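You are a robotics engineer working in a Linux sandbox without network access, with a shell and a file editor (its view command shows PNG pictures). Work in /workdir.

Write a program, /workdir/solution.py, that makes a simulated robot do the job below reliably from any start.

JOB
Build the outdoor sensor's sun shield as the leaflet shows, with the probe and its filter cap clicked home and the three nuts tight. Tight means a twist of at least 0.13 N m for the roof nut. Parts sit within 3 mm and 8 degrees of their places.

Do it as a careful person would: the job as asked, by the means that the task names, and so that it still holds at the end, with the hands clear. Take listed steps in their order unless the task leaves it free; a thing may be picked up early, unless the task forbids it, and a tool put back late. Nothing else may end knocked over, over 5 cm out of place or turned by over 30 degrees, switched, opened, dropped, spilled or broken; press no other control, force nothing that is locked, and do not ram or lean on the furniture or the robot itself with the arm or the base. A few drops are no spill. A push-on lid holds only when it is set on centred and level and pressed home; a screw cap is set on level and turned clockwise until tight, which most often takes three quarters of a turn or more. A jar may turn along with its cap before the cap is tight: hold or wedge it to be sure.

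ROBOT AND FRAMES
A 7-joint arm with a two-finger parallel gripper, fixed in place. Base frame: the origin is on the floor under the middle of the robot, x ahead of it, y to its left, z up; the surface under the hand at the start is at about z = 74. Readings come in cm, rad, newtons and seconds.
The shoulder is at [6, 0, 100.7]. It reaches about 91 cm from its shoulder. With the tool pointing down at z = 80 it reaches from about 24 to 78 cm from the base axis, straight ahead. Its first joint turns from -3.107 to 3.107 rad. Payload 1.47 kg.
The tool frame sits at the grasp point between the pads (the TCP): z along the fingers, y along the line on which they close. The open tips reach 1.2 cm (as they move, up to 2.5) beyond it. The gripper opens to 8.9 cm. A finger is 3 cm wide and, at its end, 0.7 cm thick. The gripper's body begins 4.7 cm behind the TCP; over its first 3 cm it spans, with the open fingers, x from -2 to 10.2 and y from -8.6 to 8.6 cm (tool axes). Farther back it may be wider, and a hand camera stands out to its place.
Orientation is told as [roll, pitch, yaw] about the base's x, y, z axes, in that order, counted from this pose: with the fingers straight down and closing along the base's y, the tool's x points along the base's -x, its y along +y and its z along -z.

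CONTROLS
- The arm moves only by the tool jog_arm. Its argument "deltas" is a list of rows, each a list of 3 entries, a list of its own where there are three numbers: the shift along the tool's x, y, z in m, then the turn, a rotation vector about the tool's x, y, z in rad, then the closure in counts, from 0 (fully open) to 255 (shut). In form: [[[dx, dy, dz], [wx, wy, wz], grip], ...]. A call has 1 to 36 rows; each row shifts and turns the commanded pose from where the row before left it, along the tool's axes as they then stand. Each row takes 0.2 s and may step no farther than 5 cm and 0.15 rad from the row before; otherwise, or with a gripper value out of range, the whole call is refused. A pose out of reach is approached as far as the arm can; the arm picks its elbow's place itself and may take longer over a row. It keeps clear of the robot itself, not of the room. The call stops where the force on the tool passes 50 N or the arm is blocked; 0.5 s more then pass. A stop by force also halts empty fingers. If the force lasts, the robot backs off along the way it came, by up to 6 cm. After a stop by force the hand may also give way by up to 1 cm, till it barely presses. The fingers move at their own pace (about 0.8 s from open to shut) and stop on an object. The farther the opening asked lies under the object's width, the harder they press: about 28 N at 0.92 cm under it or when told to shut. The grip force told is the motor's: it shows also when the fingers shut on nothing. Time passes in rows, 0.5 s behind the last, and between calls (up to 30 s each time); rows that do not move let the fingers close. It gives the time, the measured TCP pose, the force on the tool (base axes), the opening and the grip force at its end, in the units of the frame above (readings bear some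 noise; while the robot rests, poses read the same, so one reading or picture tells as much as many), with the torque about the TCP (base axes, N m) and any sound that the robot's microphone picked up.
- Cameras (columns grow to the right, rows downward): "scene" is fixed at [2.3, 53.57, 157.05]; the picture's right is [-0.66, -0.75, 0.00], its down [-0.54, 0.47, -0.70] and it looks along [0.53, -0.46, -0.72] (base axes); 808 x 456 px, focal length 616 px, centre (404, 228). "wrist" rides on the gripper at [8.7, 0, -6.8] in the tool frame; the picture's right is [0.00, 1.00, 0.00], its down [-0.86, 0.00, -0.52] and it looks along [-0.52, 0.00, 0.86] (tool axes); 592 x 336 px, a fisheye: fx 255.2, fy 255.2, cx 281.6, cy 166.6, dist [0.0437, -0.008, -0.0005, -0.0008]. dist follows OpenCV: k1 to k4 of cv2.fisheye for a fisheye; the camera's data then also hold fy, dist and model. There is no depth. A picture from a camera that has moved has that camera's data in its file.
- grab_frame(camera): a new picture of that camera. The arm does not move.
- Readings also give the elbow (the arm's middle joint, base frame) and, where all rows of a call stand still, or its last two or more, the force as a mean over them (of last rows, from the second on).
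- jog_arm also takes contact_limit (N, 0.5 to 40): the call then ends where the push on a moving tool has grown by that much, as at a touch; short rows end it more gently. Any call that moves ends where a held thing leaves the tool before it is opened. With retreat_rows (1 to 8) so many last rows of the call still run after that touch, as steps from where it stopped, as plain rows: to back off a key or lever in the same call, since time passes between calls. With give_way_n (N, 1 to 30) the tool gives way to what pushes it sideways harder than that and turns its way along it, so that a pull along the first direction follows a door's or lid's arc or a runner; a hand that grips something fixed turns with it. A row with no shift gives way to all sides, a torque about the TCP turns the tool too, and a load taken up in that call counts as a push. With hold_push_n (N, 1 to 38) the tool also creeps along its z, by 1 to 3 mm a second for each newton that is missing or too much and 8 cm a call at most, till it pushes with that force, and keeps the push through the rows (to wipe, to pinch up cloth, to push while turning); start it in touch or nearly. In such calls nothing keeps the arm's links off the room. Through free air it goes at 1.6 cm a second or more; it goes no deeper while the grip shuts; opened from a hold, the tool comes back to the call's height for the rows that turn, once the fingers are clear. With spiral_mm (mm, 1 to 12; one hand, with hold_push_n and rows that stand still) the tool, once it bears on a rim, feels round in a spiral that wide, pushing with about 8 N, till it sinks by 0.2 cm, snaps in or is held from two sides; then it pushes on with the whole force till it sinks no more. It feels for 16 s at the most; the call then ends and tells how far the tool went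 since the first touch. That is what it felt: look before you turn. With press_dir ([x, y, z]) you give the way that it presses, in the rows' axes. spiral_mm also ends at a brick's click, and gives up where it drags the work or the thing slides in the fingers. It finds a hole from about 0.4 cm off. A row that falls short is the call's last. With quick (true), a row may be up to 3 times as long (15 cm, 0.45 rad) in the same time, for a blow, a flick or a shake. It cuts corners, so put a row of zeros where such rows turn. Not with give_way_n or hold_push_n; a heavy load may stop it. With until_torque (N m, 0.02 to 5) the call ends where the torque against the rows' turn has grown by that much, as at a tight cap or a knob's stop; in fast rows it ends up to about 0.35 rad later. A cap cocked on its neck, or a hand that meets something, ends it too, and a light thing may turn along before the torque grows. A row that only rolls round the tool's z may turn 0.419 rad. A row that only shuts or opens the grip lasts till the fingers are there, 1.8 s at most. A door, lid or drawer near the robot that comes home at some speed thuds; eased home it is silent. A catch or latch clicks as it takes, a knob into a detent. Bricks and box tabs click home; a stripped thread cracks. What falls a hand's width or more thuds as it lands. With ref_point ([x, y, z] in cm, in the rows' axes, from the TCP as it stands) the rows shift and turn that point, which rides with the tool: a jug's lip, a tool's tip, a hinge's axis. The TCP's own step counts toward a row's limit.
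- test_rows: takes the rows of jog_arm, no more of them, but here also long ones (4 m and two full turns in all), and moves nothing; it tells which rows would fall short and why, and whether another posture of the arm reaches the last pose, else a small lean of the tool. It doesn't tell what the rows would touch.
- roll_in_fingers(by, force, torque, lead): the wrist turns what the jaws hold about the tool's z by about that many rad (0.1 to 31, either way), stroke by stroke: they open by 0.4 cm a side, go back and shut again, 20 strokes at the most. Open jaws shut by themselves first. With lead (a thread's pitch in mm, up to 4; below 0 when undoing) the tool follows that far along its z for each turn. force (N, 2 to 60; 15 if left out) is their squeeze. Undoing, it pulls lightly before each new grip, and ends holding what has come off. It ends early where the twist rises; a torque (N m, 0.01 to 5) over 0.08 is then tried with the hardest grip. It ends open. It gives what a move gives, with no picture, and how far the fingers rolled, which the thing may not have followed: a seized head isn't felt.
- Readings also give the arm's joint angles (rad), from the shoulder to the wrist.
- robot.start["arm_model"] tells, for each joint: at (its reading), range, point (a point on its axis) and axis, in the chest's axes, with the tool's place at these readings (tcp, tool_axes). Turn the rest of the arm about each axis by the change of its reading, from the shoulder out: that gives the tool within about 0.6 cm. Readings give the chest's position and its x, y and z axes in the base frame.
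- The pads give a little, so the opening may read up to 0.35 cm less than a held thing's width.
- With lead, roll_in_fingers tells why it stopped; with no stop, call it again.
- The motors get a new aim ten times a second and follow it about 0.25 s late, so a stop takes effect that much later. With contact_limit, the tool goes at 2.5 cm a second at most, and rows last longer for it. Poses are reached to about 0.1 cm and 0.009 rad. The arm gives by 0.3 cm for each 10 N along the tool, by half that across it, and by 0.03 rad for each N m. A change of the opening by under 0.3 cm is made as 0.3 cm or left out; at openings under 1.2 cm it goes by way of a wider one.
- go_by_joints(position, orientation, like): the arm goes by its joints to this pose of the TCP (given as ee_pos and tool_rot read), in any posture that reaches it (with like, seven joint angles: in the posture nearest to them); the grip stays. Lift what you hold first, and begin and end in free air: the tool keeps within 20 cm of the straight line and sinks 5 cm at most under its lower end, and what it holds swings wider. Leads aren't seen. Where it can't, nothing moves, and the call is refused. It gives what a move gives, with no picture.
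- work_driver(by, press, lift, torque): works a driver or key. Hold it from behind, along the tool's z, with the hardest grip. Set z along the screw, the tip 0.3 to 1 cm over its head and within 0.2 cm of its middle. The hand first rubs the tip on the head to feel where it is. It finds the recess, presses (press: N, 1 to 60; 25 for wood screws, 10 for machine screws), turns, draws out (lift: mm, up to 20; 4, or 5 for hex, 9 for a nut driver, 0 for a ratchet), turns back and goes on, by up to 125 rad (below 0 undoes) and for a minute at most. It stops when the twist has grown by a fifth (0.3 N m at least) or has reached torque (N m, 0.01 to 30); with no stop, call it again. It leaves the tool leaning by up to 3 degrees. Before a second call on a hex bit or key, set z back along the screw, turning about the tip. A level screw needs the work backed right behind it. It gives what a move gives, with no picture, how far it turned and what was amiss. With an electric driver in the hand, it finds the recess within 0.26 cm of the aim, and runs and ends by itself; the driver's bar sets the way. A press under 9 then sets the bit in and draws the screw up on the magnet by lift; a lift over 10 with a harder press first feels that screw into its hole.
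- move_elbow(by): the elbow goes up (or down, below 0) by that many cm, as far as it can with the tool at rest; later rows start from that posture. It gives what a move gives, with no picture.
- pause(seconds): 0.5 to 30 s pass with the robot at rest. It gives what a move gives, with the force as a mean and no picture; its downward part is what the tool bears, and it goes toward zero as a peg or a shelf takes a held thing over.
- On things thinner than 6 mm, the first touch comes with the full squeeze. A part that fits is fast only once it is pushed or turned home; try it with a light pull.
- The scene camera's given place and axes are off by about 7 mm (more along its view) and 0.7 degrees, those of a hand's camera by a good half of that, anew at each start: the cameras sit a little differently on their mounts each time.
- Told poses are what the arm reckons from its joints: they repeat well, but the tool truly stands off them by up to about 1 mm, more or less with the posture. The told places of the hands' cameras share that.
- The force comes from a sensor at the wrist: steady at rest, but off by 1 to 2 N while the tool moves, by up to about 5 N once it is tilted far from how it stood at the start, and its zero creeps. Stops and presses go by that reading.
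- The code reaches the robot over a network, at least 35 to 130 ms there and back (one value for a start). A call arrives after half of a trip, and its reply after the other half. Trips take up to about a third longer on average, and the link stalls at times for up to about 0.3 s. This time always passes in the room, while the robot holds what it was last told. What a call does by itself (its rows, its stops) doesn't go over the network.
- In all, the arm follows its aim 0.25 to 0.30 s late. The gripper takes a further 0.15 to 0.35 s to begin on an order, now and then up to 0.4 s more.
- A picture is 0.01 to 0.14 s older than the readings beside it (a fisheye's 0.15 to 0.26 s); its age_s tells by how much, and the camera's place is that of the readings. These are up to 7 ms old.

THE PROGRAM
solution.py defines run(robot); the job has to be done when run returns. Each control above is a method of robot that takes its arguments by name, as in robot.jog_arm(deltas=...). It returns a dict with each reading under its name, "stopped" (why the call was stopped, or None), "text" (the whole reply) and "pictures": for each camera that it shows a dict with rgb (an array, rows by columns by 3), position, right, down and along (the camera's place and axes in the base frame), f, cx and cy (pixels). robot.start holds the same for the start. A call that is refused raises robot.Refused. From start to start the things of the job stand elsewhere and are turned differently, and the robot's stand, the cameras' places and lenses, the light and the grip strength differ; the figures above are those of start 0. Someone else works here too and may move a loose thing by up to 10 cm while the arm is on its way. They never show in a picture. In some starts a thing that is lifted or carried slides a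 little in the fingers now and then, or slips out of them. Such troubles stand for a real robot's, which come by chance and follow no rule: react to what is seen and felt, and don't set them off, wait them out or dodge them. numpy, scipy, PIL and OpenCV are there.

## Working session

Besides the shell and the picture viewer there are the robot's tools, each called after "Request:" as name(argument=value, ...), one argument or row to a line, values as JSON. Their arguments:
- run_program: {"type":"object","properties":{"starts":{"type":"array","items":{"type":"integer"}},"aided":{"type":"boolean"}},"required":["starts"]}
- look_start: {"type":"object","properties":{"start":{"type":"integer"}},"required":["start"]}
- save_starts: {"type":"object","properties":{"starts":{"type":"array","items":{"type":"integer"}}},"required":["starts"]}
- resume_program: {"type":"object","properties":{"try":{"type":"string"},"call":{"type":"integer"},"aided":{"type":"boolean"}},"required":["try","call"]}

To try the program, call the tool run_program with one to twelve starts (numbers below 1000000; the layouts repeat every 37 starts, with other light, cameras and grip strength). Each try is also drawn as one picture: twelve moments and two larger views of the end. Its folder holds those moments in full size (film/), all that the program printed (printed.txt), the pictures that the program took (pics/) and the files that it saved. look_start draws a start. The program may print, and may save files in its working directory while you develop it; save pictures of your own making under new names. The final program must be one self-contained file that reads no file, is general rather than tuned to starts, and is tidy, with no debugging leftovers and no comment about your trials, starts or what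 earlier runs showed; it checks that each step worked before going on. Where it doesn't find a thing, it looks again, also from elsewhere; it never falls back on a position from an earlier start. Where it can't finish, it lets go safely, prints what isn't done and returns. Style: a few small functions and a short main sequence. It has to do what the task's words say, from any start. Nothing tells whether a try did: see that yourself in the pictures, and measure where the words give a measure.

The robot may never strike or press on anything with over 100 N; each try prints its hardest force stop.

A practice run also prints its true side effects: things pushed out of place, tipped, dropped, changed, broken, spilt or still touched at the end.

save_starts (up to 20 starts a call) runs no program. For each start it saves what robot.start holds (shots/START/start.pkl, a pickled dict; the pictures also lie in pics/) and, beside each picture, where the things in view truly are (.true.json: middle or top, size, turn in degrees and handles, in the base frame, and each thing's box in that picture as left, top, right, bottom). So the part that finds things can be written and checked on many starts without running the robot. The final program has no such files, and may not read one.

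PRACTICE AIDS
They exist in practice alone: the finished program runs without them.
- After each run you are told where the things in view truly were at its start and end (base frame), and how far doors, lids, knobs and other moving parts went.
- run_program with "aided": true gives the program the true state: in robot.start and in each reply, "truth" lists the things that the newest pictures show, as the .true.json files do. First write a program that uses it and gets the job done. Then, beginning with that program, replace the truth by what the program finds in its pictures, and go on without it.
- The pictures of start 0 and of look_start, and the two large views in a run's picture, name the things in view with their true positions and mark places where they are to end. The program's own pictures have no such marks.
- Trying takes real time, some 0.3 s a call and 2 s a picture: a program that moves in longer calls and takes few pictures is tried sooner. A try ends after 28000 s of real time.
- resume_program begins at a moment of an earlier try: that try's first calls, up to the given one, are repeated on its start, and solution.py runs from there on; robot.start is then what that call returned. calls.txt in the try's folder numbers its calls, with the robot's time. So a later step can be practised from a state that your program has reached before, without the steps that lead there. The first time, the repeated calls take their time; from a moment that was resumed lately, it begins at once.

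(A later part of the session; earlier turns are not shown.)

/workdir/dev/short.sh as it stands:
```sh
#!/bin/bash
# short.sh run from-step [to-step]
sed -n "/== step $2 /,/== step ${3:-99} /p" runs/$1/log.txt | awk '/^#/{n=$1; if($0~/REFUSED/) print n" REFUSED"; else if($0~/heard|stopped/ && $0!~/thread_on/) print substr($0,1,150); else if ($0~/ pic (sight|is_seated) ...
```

```bash
cd /workdir; for s in 16 17; do echo "#### $s"; dev/short.sh 017_start$s 2 13 | grep -v '> held False\|> place ' | cut -c1-200 | head -48; done
```

```text
#### 16
== step 2 ring cpu 70
 > foot 0.8 [39.54 -47.74 75.03] [0.03 -0.05 0.04] [0.07 0.18 0.88]
f   [-0.07 -0.02 -0.71] [0. 0.2 0.]
#455 > foot 0.71 [39.62 -47.75 74.94] [0.08 -0.01 -0.09] [-0.1 -0.12 -0.45]
 > placed ring 0.73 [-0. 0.02 0.02]
 T [('d foot', [39.5, -47.7, 82.9], 0), ('e ring', [39.6, -47.7, 78.0], 0)]
== step 3 ring cpu 71
 > foot 0.8 [39.72 -47.36 74.99] [0.1 0.39 0.06] [0.11 0.12 -0.17]
f   [0. -0.1 -0.08] [0.1 -1.4 0.7]f   [-0.04 -0.19 -0.19] [-0.6 -2.1 1.4]f   [-0.09 -0.22 -0.24] [-0.6 -2.2 1.4]f   [-0.17 -0.25 -0.68] [-0.6 -2.4 1.1]
#505 > foot 0.64 [39.75 -47.46 74.88] [0.03 -0.1 -0.12] [0.08 -0.03 1.98]
 > placed ring 0.47 [-0. -0.03 -0.25]
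 T [('d foot', [39.6, -47.7, 82.9], 0), ('e ring', [39.6, -47.7, 78.0], 0), ('e ring', [39.6, -47.7, 79.6], 0)]
== step 4 ring cpu 73
 > foot 0.79 [39.69 -47.36 75.01] [-0.06 0.1 0.13] [-0.08 0.05 -2.26]
f   [-0.01 -0.07 -0.1] [-0.1 -1. 0.8]f   [-0.08 -0.19 -0.29] [-0.4 -0.5 1.2]f   [0.11 0.06 0.03] [0.3 -0.2 0.6]f   [0.03 -0.08 -0.13] [-0.7 -0.9 0.5]
 > foot 0.75 [39.64 -47.38 74.98] [-0.05 -0.02 -0.02] [0.01 -0.02 0.41]
f   [-0.09 -0.11 -0.24] [-0.2 -2. 0.8]f   [-0.12 -0.13 -0.36] [0.2 -1. -0.2]f   [-0.01 -0.26 -0.63] [-0.1 -0.2 0.3]
#575 > foot 0.72 [39.53 -47.74 75.03] [-0.11 -0.36 0.04] [-0.07 0.02 -0.63]
 > placed ring 0.72 [0.01 -0.01 -0.02]
 T [('d foot', [39.6, -47.7, 82.9], 0), ('e ring', [39.6, -47.7, 78.0], 0), ('e ring', [39.5, -47.7, 81.2], 0), ('e ring', [39.6, -47.7, 79.6], 0)]
== step 5 ring cpu 74
 > foot 0.7 [39.63 -47.43 75.] [0.1 0.3 -0.02] [0.05 -0.02 0.43]
f   [0.01 -0.09 -0.25] [-0.5 -0.8 0.7]f   [-0.05 -0.15 -0.58] [0.1 -0.4 -0.2]
#610 > foot 0.66 [39.65 -47.39 74.82] [0.02 0.04 -0.18] [0.13 -0.02 -0.33]
 > placed ring 0.44 [-0. -0.01 -0.44]
 !! ring: it is not in its place; looking again
 > foot 0.33 [39.43 -47.95 75.] [-0.24 0.11 0.18] [-0.13 0.02 1.31]
f   [-0.03 0.03 -0.69] [0.2 0. 0.3]
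#644 jog lower<fit_part t934 235640 [38.69, -47.93, 93.48] F [-0.1, -0.6, 0.3] w 4.86 STOP 5
#647 > foot 0.24 [39.4 -47.86 74.97] [-0.02 0.09 -0.02] [0. -0. -0.98]
 > placed ring 0.31 [0.06 0.02 -0.02]
 T [('e ring', [39.6, -47.8, 82.8], 0), ('e ring', [39.6, -47.7, 81.2], 0), ('e ring', [39.6, -47.7, 79.6], 0), ('e ring', [39.5, -47.9, 90.6], 0)]
== step 6 ring cpu 81
 > foot 0.41 [39.25 -47.95 75.] [-0.18 0. 0.] [-0. 0.01 -0.79]
f   [-0.04 -0.03 0.28] [-0.2 0. 0.8]f   [0.02 -0.04 0.28] [-0.4 -0.1 0.1]f   [-0.13 -0.02 0.25] [-0.1 0.1 1.1]f   [-0.05 0.09 0.27] [-0.1 0.3 0.5]
 > foot 0.49 [39.13 -47.74 75.] [-0.12 0.21 -0.] [0.02 -0. 1.55]
f   [-0.07 -0.16 0.24] [-0.1 0.1 1.]f   [0.13 0.02 0.24] [-0.1 0. 0.8]f   [-0.16 -0.07 0.24] [-0.3 -1. -1.3]f   [0.14 0.07 0.24] [-0.2 0.2 0.9]f   [-0.18 -0.08 0.25] [-0.2 -0.4 0.2]
 > foot 0.55 [39.11 -47.64 75.] [-0.02 0.1 -0.] [-0.01 0.01 0.36]
f   [0.1 -0.18 0.25] [0. 0.1 1.1]f   [-0.08 0.11 0.27] [-1.6 1.1 0.7]
 !! ring: it does not go on; looking again
#749 jog put_down<build<run t1047 001413 [58.66, -27.91, 80.54] F [-0.5, -0.4, 0.4] w 4.86 STOP 3
Traceback (most recent call last):
 File "/workdir/dev/main.py", line 25, in run
 job.build(*step)
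 ~~~~~~~~~^^^^^^^
 File "/workdir/dev/sol.py", line 1245, in build
 if self.pick(kind):
 ~~~~~~~~~^^^^^^
#### 17
== step 2 ring cpu 85
 > foot 0.72 [57.08 -14.92 75.03] [0.03 0.16 0.05] [-0.01 0.06 -0.41]
f   [0.03 -0.03 -0.43] [-0.1 0.5 -0.1]f   [0.02 -0.08 -0.32] [0.1 0.8 0.2]f   [-0.07 -0. -0.66] [0.1 -0.2 0.1]
#512 > foot 0.69 [57.09 -14.99 75.1] [0.01 -0.06 0.08] [0.02 0. -0.48]
 > placed ring 0.69 [0.01 0.01 -0.02]
 T [('d foot', [57.0, -15.0, 82.9], 0), ('e ring', [57.0, -15.0, 78.0], 0)]
== step 3 ring cpu 87
 > foot 0.85 [56.87 -14.67 74.98] [-0.22 0.32 -0.13] [-0. 0.01 0.11]
f   [0.04 -0.04 -0.12] [0.1 -0.4 0.9]f   [0.13 -0.07 -0.32] [0.4 -1.3 -0.6]f   [0.03 -0.02 -0.08] [0.8 -0.9 0.5]f   [0.16 -0.07 -0.26] [0.7 -0.8 0.4]
 > foot 0.86 [56.88 -14.67 75.] [0.01 -0. 0.03] [-0.01 -0.01 -0.64]
f   [0.01 -0.09 -0.63] [2.1 -1.4 1.3]
#570 > foot 0.63 [56.83 -14.72 74.86] [-0.05 -0.04 -0.14] [0.09 -0.04 -1.13]
 > placed ring 0.37 [0.04 -0. -0.18]
 T [('d foot', [57.0, -15.0, 82.9], 0), ('e ring', [57.0, -15.0, 79.6], 0), ('e ring', [57.0, -15.1, 78.0], 0)]
== step 4 ring cpu 88
 > foot 0.81 [56.89 -14.67 75.02] [0.06 0.04 0.15] [-0.09 0.02 1.08]
f   [-0.02 -0.14 -0.19] [1.2 -1.8 1.3]f   [0.02 -0.16 -0.67] [1.8 -2. 0.5]
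#608 > foot 0.64 [56.84 -14.69 74.87] [-0.04 -0.02 -0.14] [0.08 0. -0.77]
 > placed ring 0.38 [0. -0.02 -0.47]
 !! ring: it is not in its place; looking again
 > foot 0.24 [57.38 -15.48 75.] [-0.08 0. 0.13] [-0.08 0.01 1.03]
 !! ring: the foot is not where it was; looking again
#637 jog put_down<build t968 235450 [54.3, -36.66, 79.09] F [0.3, -0.5, 0.6] w 4.88 STOP 4
 > foot 0.21 [56.46 -15.59 75.] [0.19 -0.01 0.] [0. -0. 0.61]
 !! ring: the foot is not where it was; looking again
 > foot 0.46 [56.82 -14.66 75.] [0.28 0.24 -0.] [0.02 -0.01 2.29]
f   [0.04 -0.01 0.05] [0. -0.3 0.5]f   [0.11 -0.11 0.07] [-0.2 0.2 0.7]f   [-0.06 0.02 0.07] [-0.6 0.2 0.9]f   [0.19 0. 0.02] [-0.1 0. 0.8]
 > foot 0.62 [56.81 -14.69 75.] [-0.01 -0.02 0.01] [-0.01 0.01 0.12]
f   [-0.07 -0.15 0.03] [0. 0.1 0.8]f   [0.14 -0.2 0.01] [0. 0.1 0.7]f   [-0.19 0.08 -0.2] [0. -0.8 0.6]f   [0.22 -0.02 0.1] [0. -0.4 0.8]f   [-0.07 0.02 0.] [-0.2 0.6 0.3]
 > foot 0.65 [56.84 -14.72 75.] [0.03 -0.03 -0.] [-0.01 0.02 -2.2]
f   [0.15 -0.17 -0.1] [0.7 -0.7 1.]f   [0.04 0.1 0.04] [0.6 -0.2 0.5]
 !! ring: it does not go on; looking again
 > foot 0.17 [57.35 -15.36 75.] [-0.24 0.13 0.] [0.01 -0.02 0.26]
 !! ring: the foot is not where it was; looking again
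 > foot 0.28 [56.47 -15.53 75.01] [0.29 0.12 0.01] [-0. -0.01 0.84]
f   [0.04 -0.09 -0.68] [-0.3 -0.9 0.1]
#857 jog lower<fit_part t1281 001540 [56.05, -15.05, 93.65] F [-0.6, -1.5, 1.0] w 4.88 STOP 4
#860 > foot 0.15 [56.5 -15.52 75.02] [0.03 0. 0.01] [-0.02 -0.01 -1.57]
 > placed ring 0.16 [-0. 0. -0.49]
 !! ring: it is not in its place; looking again
 > foot 0.18 [57.11 -14.95 74.99] [-0.14 -0.27 -0.01] [-0. 0.01 -0.05]
 !! ring: the foot is not where it was; looking again
 > foot 0.19 [56.35 -15.75 75.] [0.05 0.09 0.] [0. -0.01 1.22]
 !! ring: the foot is not where it was; looking again
 > foot 0.17 [57.07 -14.92 75.] [-0.12 -0.37 -0.] [-0.01 -0. -1.29]
 !! ring: the foot is not where it was; looking again
Traceback (most recent call last):
 File "/workdir/dev/main.py", line 25, in run
```

```bash
cd /workdir; sed -n '/== step 1 /,$p' runs/017_start15/log.txt | grep '> \|put_down t\|grip<pick' | cut -c1-130 | head -44; echo; sed -n '/== step 1 /,$p' runs/017_start29/log.txt | cut -c1-160 | head -8;  tail -28 runs/017_start29/log.txt | head -12 | cut -c1-160
```

```text
   > refit cap [ 75.86 -14.36  75.8 ] 0.46 0.94
   > grasp 0.68 0 True 119.19
   > refit cap [ 75.92 -14.24  75.79] 0.34 0.63
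   > mouth 0.83 6.86 17.23
   > grasp 6.8 2 False -60.19
   > refit cap [ 75.85 -14.23  75.79] 0.28 0.94
   > grasp 6.79 2 False -61.24
#116 jog grip<pick t198 230444 [75.33, -13.28, 77.59] F [0.7, 0.4, 0.2] w 1.61  
   > held False 0.22 [-0.05 -0.1  -0.  ] 0.0 0.2 [ 0.32 -0.03 -0.19] 4.35
   > mouth 0.66 49.97 50.27
#123 jog grip<put_down t211 230545 [65.86, -0.79, 77.6] F [0.5, 0.3, 0.1] w 2.79  
   > refit cap [64.69 -0.67 75.8 ] 0.38 0.9
   > grasp 0.81 0 True -29.59
   > refit cap [64.64 -0.66 75.8 ] 0.47 0.81
   > mouth -0.83 22.04 22.08
   > grasp 0.84 0 False -30.03
#138 jog grip<pick t232 230721 [64.89, -0.84, 78.05] F [0.8, 0.4, -0.2] w 1.61  
   > held False 0.49 [-0.04 -0.06 -0.  ] 0.0 0.51 [ 0.02 -0.03 -0.25] 1.39
   > mouth 0.94 10.79 35.79
#142 jog travel<put_down t238 230755 [64.86, -0.84, 85.07] F [0.8, 0.2, -0.5] w 1.61  
#147 jog grip<put_down t246 230853 [62.9, 20.14, 77.91] F [0.7, 0.3, 0.0] w 2.79  
   > refit cap [62.77 19.82 75.81] 0.36 0.95
   > grasp 0.71 0 True 91.13
   > refit cap [62.82 19.88 75.8 ] 0.43 0.73
   > mouth 0.82 7.91 29.26
   > grasp 6.71 2 False 90.64
   > refit cap [62.79 19.86 75.8 ] 0.47 0.93
   > grasp 6.72 2 False 91.04
#165 jog grip<pick t268 231027 [62.84, 19.8, 77.62] F [0.6, 0.6, 0.1] w 1.56  
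   > held False 0.3 [-0.03  0.1   0.  ] 0.0 0.35 [-0.12  0.01 -0.02] 3.63
   > mouth -0.7 13.2 30.62
#172 jog grip<put_down t277 231123 [63.09, 19.78, 77.53] F [0.7, 0.6, 0.0] w 2.75  
   > refit cap [63.04 19.78 75.8 ] 0.35 0.93
   > grasp 0.7 0 True 89.53
   > refit cap [63.09 19.86 75.79] 0.41 0.68
   > mouth 0.83 6.19 26.58
   > grasp 6.67 2 False 89.28
   > refit cap [63.06 19.86 75.79] 0.53 0.97
   > grasp 6.68 2 False 89.49
#190 jog grip<pick t299 231247 [63.04, 19.85, 77.65] F [0.5, 0.4, -0.2] w 1.56  
   > held False 0.32 [-0.02  0.11  0.  ] 0.0 0.35 [-0.29  0.02  0.19] 4.24
   > mouth -0.7 8.81 24.31
#197 jog grip<put_down t307 231332 [63.1, 19.84, 77.53] F [0.4, 0.7, 0.0] w 2.75  
   > refit cap [63.01 19.85 75.81] 0.39 0.92

== step 1 cap cpu 34
Traceback (most recent call last):
  File "/workdir/dev/main.py", line 25, in run
    job.build(*step)
    ~~~~~~~~~^^^^^^^
  File "/workdir/dev/sol.py", line 1245, in build
    if self.pick(kind):
       ~~~~~~~~~^^^^^^
#176 jog grip<let_go t290 231254 [63.36, -3.09, 81.03] F [-0.9, 0.7, -0.2] w 1.95  
#177 jog is_seated<fit_part t293 231307 [63.37, -3.01, 87.11] F [-0.6, 0.7, -0.3] w 1.95  
#178 pic is_seated<fit_part<build<run
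   > foot 0.55 [62.03 -5.16 74.98] [ 0.03 -0.02  0.03] [-0.01 -0.02 -0.08]
   > placed probe 0.59 [-0.02 -0.06 -0.2 ]
   T [('d foot', [62.0, -5.0, 82.9], 0), (' probe', [62.1, -5.0, 80.1], 1)]
#179 jog run<<module> t294 231313 [63.36, -3.03, 87.08] F [-0.5, 0.6, -0.2] w 1.95  
== step 1 cap cpu 34
Traceback (most recent call last):
  File "/workdir/dev/main.py", line 25, in run
    job.build(*step)
    ~~~~~~~~~^^^^^^^
```

```bash
cd /workdir; ls; wc -l src/*.py
```

```text
data
dev
old
pics
runs
shots
solution.py
src
start0
t2.py
tr.py
v
  188 src/a_geom.py
  126 src/b_vision.py
  234 src/c_find.py
  127 src/d_arm.py
  138 src/e_bench.py
  102 src/f_grasp.py
  373 src/g_job.py
 1288 total
```

```bash
cd /workdir; cat src/a_geom.py src/b_vision.py
```

```text
"""Builds the outdoor sensor's sun shield as its leaflet shows.

Lengths are in cm and angles in rad; a pose is a 4 x 4 matrix in the base frame. A part's own
frame sits at the middle of its lower end, with z toward the end that is up in the finished shield.
"""
import collections
import contextlib
import functools
import itertools

import cv2
import numpy as np
from scipy.ndimage import gaussian_filter1d
from scipy.spatial.transform import Rotation

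inv, norm, DEG = np.linalg.inv, np.linalg.norm, np.pi / 180
TABLE, BOARD = 74.0, 75.0
THIRDS = np.arange(3) * 120 * DEG
ROD_CIRCLE, ROD_TOP = 3.2, 15.8


class Retry(Exception):
    """A part slipped, was moved or did not go on: it has to be looked for again."""


class GiveUp(Exception):
    """The job cannot go on."""


# ---------------------------------------------------------------- poses and shapes

def pose(place=(0, 0, 0), turn=(0, 0, 0)):
    result = np.eye(4)
    result[:3, :3], result[:3, 3] = cv2.Rodrigues(np.array(turn, float))[0], place
    return result


def spin(angle):
    return pose(turn=(0, 0, angle))


def raised(frame, by):
    return pose((0, 0, by)) @ frame


def carry(frame, points):
    return np.asarray(points, float) @ frame[:3, :3].T + frame[:3, 3]


def turn_of(frame):
    return Rotation.from_matrix(frame[:3, :3]).as_rotvec()


def unit(vectors):
    return vectors / (norm(vectors, axis=-1, keepdims=True) + 1e-12)


def toward(angle):
    return np.stack([np.cos(angle), np.sin(angle), 0 * angle], -1)


def bearing(vector):
    return np.arctan2(vector[1], vector[0])


def wrap(angle, period=2 * np.pi):
    return (angle + period / 2) % period - period / 2


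class Piece:
    """A solid of revolution, given by its outline of (radius, height) pairs from below."""

    def __init__(self, outline, bore=0.0, at=(0, 0, 0)):
        self.radii, self.heights = np.array(outline, float).T
        self.bore, self.at = bore, np.array(at, float)
        self.middle = self.at + (0, 0, (self.heights[0] + self.heights[-1]) / 2)
        self.size = np.hypot(self.radii.max(), np.ptp(self.heights) / 2)

    def gap(self, points):
        """About how far the points lie outside the solid; below zero inside it."""
        x, y, z = np.moveaxis(points - self.at, -1, 0)
        radius = np.hypot(x, y)
        wall = np.maximum(radius - np.interp(z, self.heights, self.radii), self.bore - radius if self.bore else -9)
        return np.maximum(wall, np.maximum(self.heights[0] - z, z - self.heights[-1]))

    def edges(self, eye):
        """Points and tangents of the circles and of the sides as seen from the eye."""
        circles = list(zip(self.radii, self.heights))
        if self.bore:
            circles.append((self.bore, self.heights[-1 if eye[2] > self.middle[2] else 0]))
        points, tangents = [], []
        for radius, height in circles:
            angles = np.linspace(0, 2 * np.pi, 16 + int(12 * radius), endpoint=False)
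            points.append(radius * toward(angles) + (0, 0, height))
            tangents.append(toward(angles + np.pi / 2))
        away = eye - self.at
        for k in np.flatnonzero((np.diff(self.radii) == 0) & (self.radii[1:] < norm(away[:2]))):
            heights = np.arange(self.heights[k] + 0.15, self.heights[k + 1] - 0.1, 0.15)
            for side in (-1, 1):
                angle = bearing(away) + side * np.arccos(self.radii[k] / norm(away[:2]))
                points.append(self.radii[k] * toward(angle) + np.outer(heights, (0, 0, 1)))
                tangents.append(np.tile((0, 0, 1), (len(heights), 1)))
        return np.vstack(points) + self.at, np.vstack(tangents)

    def skin(self):
        heights = np.arange(self.heights[0], self.heights[-1], 0.6)
        circles = [*zip(self.radii, self.heights), *zip(np.interp(heights, self.heights, self.radii), heights)]
        return self.at + np.vstack([radius * toward(np.linspace(0, 2 * np.pi, 6 + int(7 * radius), endpoint=False))
                                    + (0, 0, height) for radius, height in circles])


def three(outline):
    return [Piece(outline, at=ROD_CIRCLE * toward(angle)) for angle in THIRDS]


LOUVRE = [(5.4, 0.24), (4.0, 1.6), (2.43, 1.6), (2.43, 2.4)]
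SHAPES = {
    'foot': [Piece([(5.7, 0), (5.7, 1.2), (4.59, 1.2), (4.59, 1.78), (0.93, 1.78), (0.93, 3.0)]),
             *three([(0.235, 1.8), (0.235, ROD_TOP - 0.08), (0.165, ROD_TOP)])],
    'ring': [Piece(LOUVRE, 2.11), *three([(0.3, 1.6)])],
    'shut louvre': [Piece(LOUVRE), *three([(0.3, 1.6)])],
    'roof': [Piece([(6.0, 0.2), (5.0, 1.2), (0.78, 1.2), (0.78, 2.32)]), *three([(0.3, 1.2)])],
    'probe': [Piece([(0.17, 0), (0.39, 0.28), (0.39, 1), (0.69, 1), (0.69, 5), (0.47, 5), (0.47, 5.97), (0.31, 6.2)])],
    'cap': [Piece([(0.8, 0), (0.8, 2.1), (0.7, 2.2)])],
    'sleeve': [Piece([(0.6, 0), (0.6, 1.8)], 0.37)],
    'nut': [Piece([(0.62, 0), (0.62, 1.1), (0.99, 1.1), (0.99, 2.19)], 0.27)],
    'holder': [Piece([(0.89, -0.2), (0.89, 1.0)])],
    'peg': [Piece([(0.25, 0), (0.25, 0.8)])],
}
SKINS = {kind: np.vstack([piece.skin() for piece in pieces]) for kind, pieces in SHAPES.items()}
DISCS = ('foot', 'ring', 'shut louvre', 'roof')


class Thing:
    """A part with its pose. Of a sleeve, and of a cap until its mouth is seen, either end may be the top."""

    def __init__(self, kind, frame):
        self.kind, self.pose, self.pieces = kind, frame, SHAPES[kind]
        self.either_way = kind in ('sleeve', 'cap')

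    @property
    def radius(self):
        return self.pieces[0].radii.max()

    @property
    def height(self):
        return self.pieces[0].heights[-1]

    @property
    def middle(self):
        return carry(self.pose, self.pieces[0].middle)

    @property
    def axis(self):
        return self.pose[:3, 2]

    @property
    def lying(self):
        return abs(self.axis[2]) < 0.7

    def skin(self):
        return carry(self.pose, SKINS[self.kind])

    def reversed(self):
        return Thing(self.kind, self.pose @ pose((0, 0, self.height), (np.pi, 0, 0)))


def move(things, motion):
    for thing in things:
        thing.pose = motion @ thing.pose


def tip_reach(opening):
    """How far the fingertips stand beyond the TCP."""
    return np.sqrt(30.25 - (opening / 2 - 0.9) ** 2) - 3.0


def hand_boxes(opening):
    """Lower and upper corners, in the tool frame, of boxes around the fingers, the body and the camera."""
    tip, inner = tip_reach(opening), opening / 2
    boxes = []
    for half, thickness, back, front in ((1.5, 0.75, tip - 1.6, tip), (1.5, 1.25, tip - 3.8, tip - 1.6),
                                         (1.9, 3.2, -4.7, tip - 3.8)):
        boxes += [[(-half, inner, back), (half, inner + thickness, front)],
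                  [(-half, -inner - thickness, back), (half, -inner, front)]]
    wide = max(5.2, inner + 4.15)
    return np.array(boxes + [[(-2.3, -wide, -7.7), (2.7, wide, -4.67)], [(-4.7, -5.0, -20), (4.7, 5.0, -7.7)],
                             [(2.2, -2.3, -9.3), (10.2, 2.3, -4.7)]])


# ---------------------------------------------------------------- pictures and fitting

def sample(image, pixels):
    flat = np.float32(pixels).reshape(-1, pixels.shape[-2], 2)
    values = cv2.remap(image, flat, None, cv2.INTER_LINEAR, borderMode=cv2.BORDER_REPLICATE)
    return values.reshape(pixels.shape[:-1] + image.shape[2:])


class View:
    """A picture with its camera. mount corrects the camera's told pose and is shared by all wrist views."""

    def __init__(self, picture, mount=None, tool=None, opening=0.0):
        self.rgb, self.tool, self.opening = np.float32(picture['rgb']), tool, opening
        self.mount = np.zeros(6) if mount is None else mount
        left, _, right = np.linalg.svd(np.column_stack([picture[name] for name in ('right', 'down', 'along')]))
        self.told = pose(picture['position'])
        self.told[:3, :3] = left @ right
        self.focal = np.array([picture['f'], picture.get('fy', picture['f'])])
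        self.centre = np.array([picture['cx'], picture['cy']])
        self.bend = np.r_[picture['dist'][::-1], 1] if picture.get('model') == 'fisheye' else None

    @property
    def pose(self):
        return self.told @ pose(self.mount[:3], self.mount[3:])

    @property
    def eye(self):
        return self.pose[:3, 3]

    def project(self, points):
        local = carry(inv(self.pose), points)
        angle = np.arctan2(norm(local[..., :2], axis=-1), local[..., 2])
        radius = np.tan(np.minimum(angle, 1.5)) if self.bend is None else angle * np.polyval(self.bend, angle ** 2)
        return unit(local[..., :2]) * radius[..., None] * self.focal + self.centre

    def sees(self, points, blockers=(), owner=None):
        """Which points lie in the picture, hidden neither by the fingers nor by the blockers."""
        pixels, eye = self.project(points), self.eye
        seen = np.all((pixels > 4) & (pixels < np.array(self.rgb.shape[1::-1]) - 5), -1)
        if self.tool is not None:
            seen &= norm(pixels - self.centre, axis=-1) < 275
            start = carry(inv(self.tool), eye)
            rays = carry(inv(self.tool), points) - start + 1e-9
            for low, high in hand_boxes(self.opening)[:-2]:
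                pad = 0.0 if owner and norm(owner.middle - self.tool[:3, 3]) < 5 else 0.25
                ends = np.stack([(low - (0.25, pad, 0.25) - start) / rays, (high + (0.25, pad, 0.25) - start) / rays])
                seen &= ends.min(0).max(-1) > np.minimum(ends.max(0).min(-1), 0.99)
        for thing in blockers:
            local = carry(inv(thing.pose), points[seen])
            rays = unit(carry(inv(thing.pose), eye) - local)
            free = np.ones(len(local), bool)
            for piece in thing.pieces:
                nearest = np.sum((piece.middle - local) * rays, -1)
                near = norm(local + nearest[:, None] * rays - piece.middle, axis=-1) < piece.size + 0.2
                if piece.heights[-1] > piece.heights[0] and near.any():
                    steps = np.maximum(nearest[near, None] + np.linspace(-1, 1, 48) * piece.size, 0.1)
                    gaps = piece.gap(local[near, None] + steps[..., None] * rays[near, None])
                    free[near] &= gaps.min(1) > (-0.02 if thing is owner else 0.15)
            seen[seen] = free
        return seen

    def outline(self, thing, blockers=None, pieces=None):
        """The thing's visible edge points, their pixels, the edges' normals in the picture and in space."""
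        eye = carry(inv(thing.pose), self.eye)
        points, tangents = map(np.vstack, zip(*[piece.edges(eye) for piece in pieces or thing.pieces]))
        points, tangents = carry(thing.pose, points), tangents @ thing.pose[:3, :3].T
        seen = self.sees(points, [] if blockers is None else {thing, *blockers}, thing)
        points, tangents = points[seen], tangents[seen]
        pixels = self.project(points)
        slopes = (self.project(points[:, None] + 0.01 * np.eye(3)) - pixels[:, None]) / 0.01
        normals = unit(np.einsum('ni,nij->nj', tangents, slopes))[:, ::-1] * (1, -1)
        return points, pixels, normals, np.einsum('nij,nj->ni', slopes, normals)

    def find_edges(self, pixels, normals, reach):
        """Offset along each normal of the best edge within reach (pixels), and how clear it is (0 to 1)."""
        if not len(pixels):
            return np.zeros(0), np.zeros(0)
        steps = np.arange(-reach - 2, reach + 2.1, 0.5)
        lines = pixels[:, None] + steps[:, None] * normals[:, None]
        along = (normals[:, ::-1] * (0.7, -0.7))[:, None]
        profiles = sum(sample(self.rgb, lines + side * along) for side in (-1, 0, 1)) / 3
        slope = norm(gaussian_filter1d(profiles, 1.0, axis=1, order=1, mode='nearest'), axis=-1)[:, 3:-3] * 2
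        before, peak, after = slope[:, :-2], slope[:, 1:-1], slope[:, 2:]
        offsets = steps[4:-4] + 0.25 * (before - after) / np.minimum(before - 2 * peak + after, -1e-3)
        clear = ((peak >= before) & (peak > after)) * peak ** 2 / (peak ** 2 + 15 ** 2)
        best = np.arange(len(pixels)), np.argmax(clear * np.exp(-0.3 * (steps[4:-4] / reach) ** 2), 1)
        return np.clip(offsets[best], -reach - 1, reach + 1), clear[best]


def agreement(views, thing, blockers=None, pieces=None):
    """The share of the thing's visible edges that the pictures show where they are expected."""
    found = [view.find_edges(*view.outline(thing, blockers, pieces)[1:3], 1.0)[1] for view in views]
    return np.concatenate(found).sum() / (sum(map(len, found)) + 5)


def fit(views, groups, blockers=(), reaches=(5, 4, 3, 2, 1.5, 1.5), mount_play=None):
    """Moves each group of things as one body until its edges lie on those in the pictures.

    groups holds (things, play): how far they may shift along and turn about the base's axes, as six
    spreads or a covariance. With mount_play the wrist camera's mount is corrected too.
    """
    plays = [play for _, play in groups] + [np.full(6, 1e-6) if mount_play is None else mount_play]
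    stiffness, total = np.zeros((6 * len(plays),) * 2), np.zeros(6 * len(plays))
    for k, play in enumerate(map(np.array, plays)):
        stiffness[6 * k:6 * k + 6, 6 * k:6 * k + 6] = inv(play if play.ndim == 2 else np.diag(play ** 2))
    for reach in reaches:
        rows, offsets, weights = [np.zeros((0, len(total)))], [np.zeros(0)], [np.zeros(0)]
        for view, (k, (things, _)) in itertools.product(views, enumerate(groups)):
            for thing in things:
                points, pixels, normals, pulls = view.outline(thing, [*things, *blockers])
                offset, clear = view.find_edges(pixels, normals, reach)
                row, axes = np.zeros((len(points), len(total))), view.pose[:3, :3]
                row[:, 6 * k:6 * k + 6] = np.hstack([pulls, np.cross(points - things[0].middle, pulls)])
                row[:, -6:] = -np.hstack([pulls @ axes, np.cross(points - view.eye, pulls) @ axes])
                rows.append(row), offsets.append(offset), weights.append(clear)
        rows, offsets, weights = np.vstack(rows), np.concatenate(offsets), np.concatenate(weights)
        step = np.zeros(len(total))
        for _ in range(5):
            weighted = rows.T * (weights / (1 + ((offsets - rows @ step) / (0.3 * reach)) ** 2))
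            step = np.linalg.solve(weighted @ rows + stiffness, weighted @ offsets - stiffness @ total)
        total += step
        for (things, _), change in zip(groups, step.reshape(-1, 6)):
            move(things, pose(things[0].middle + change[:3], change[3:]) @ pose(-things[0].middle))
        views[0].mount += step[-6:] * (mount_play is not None)
```

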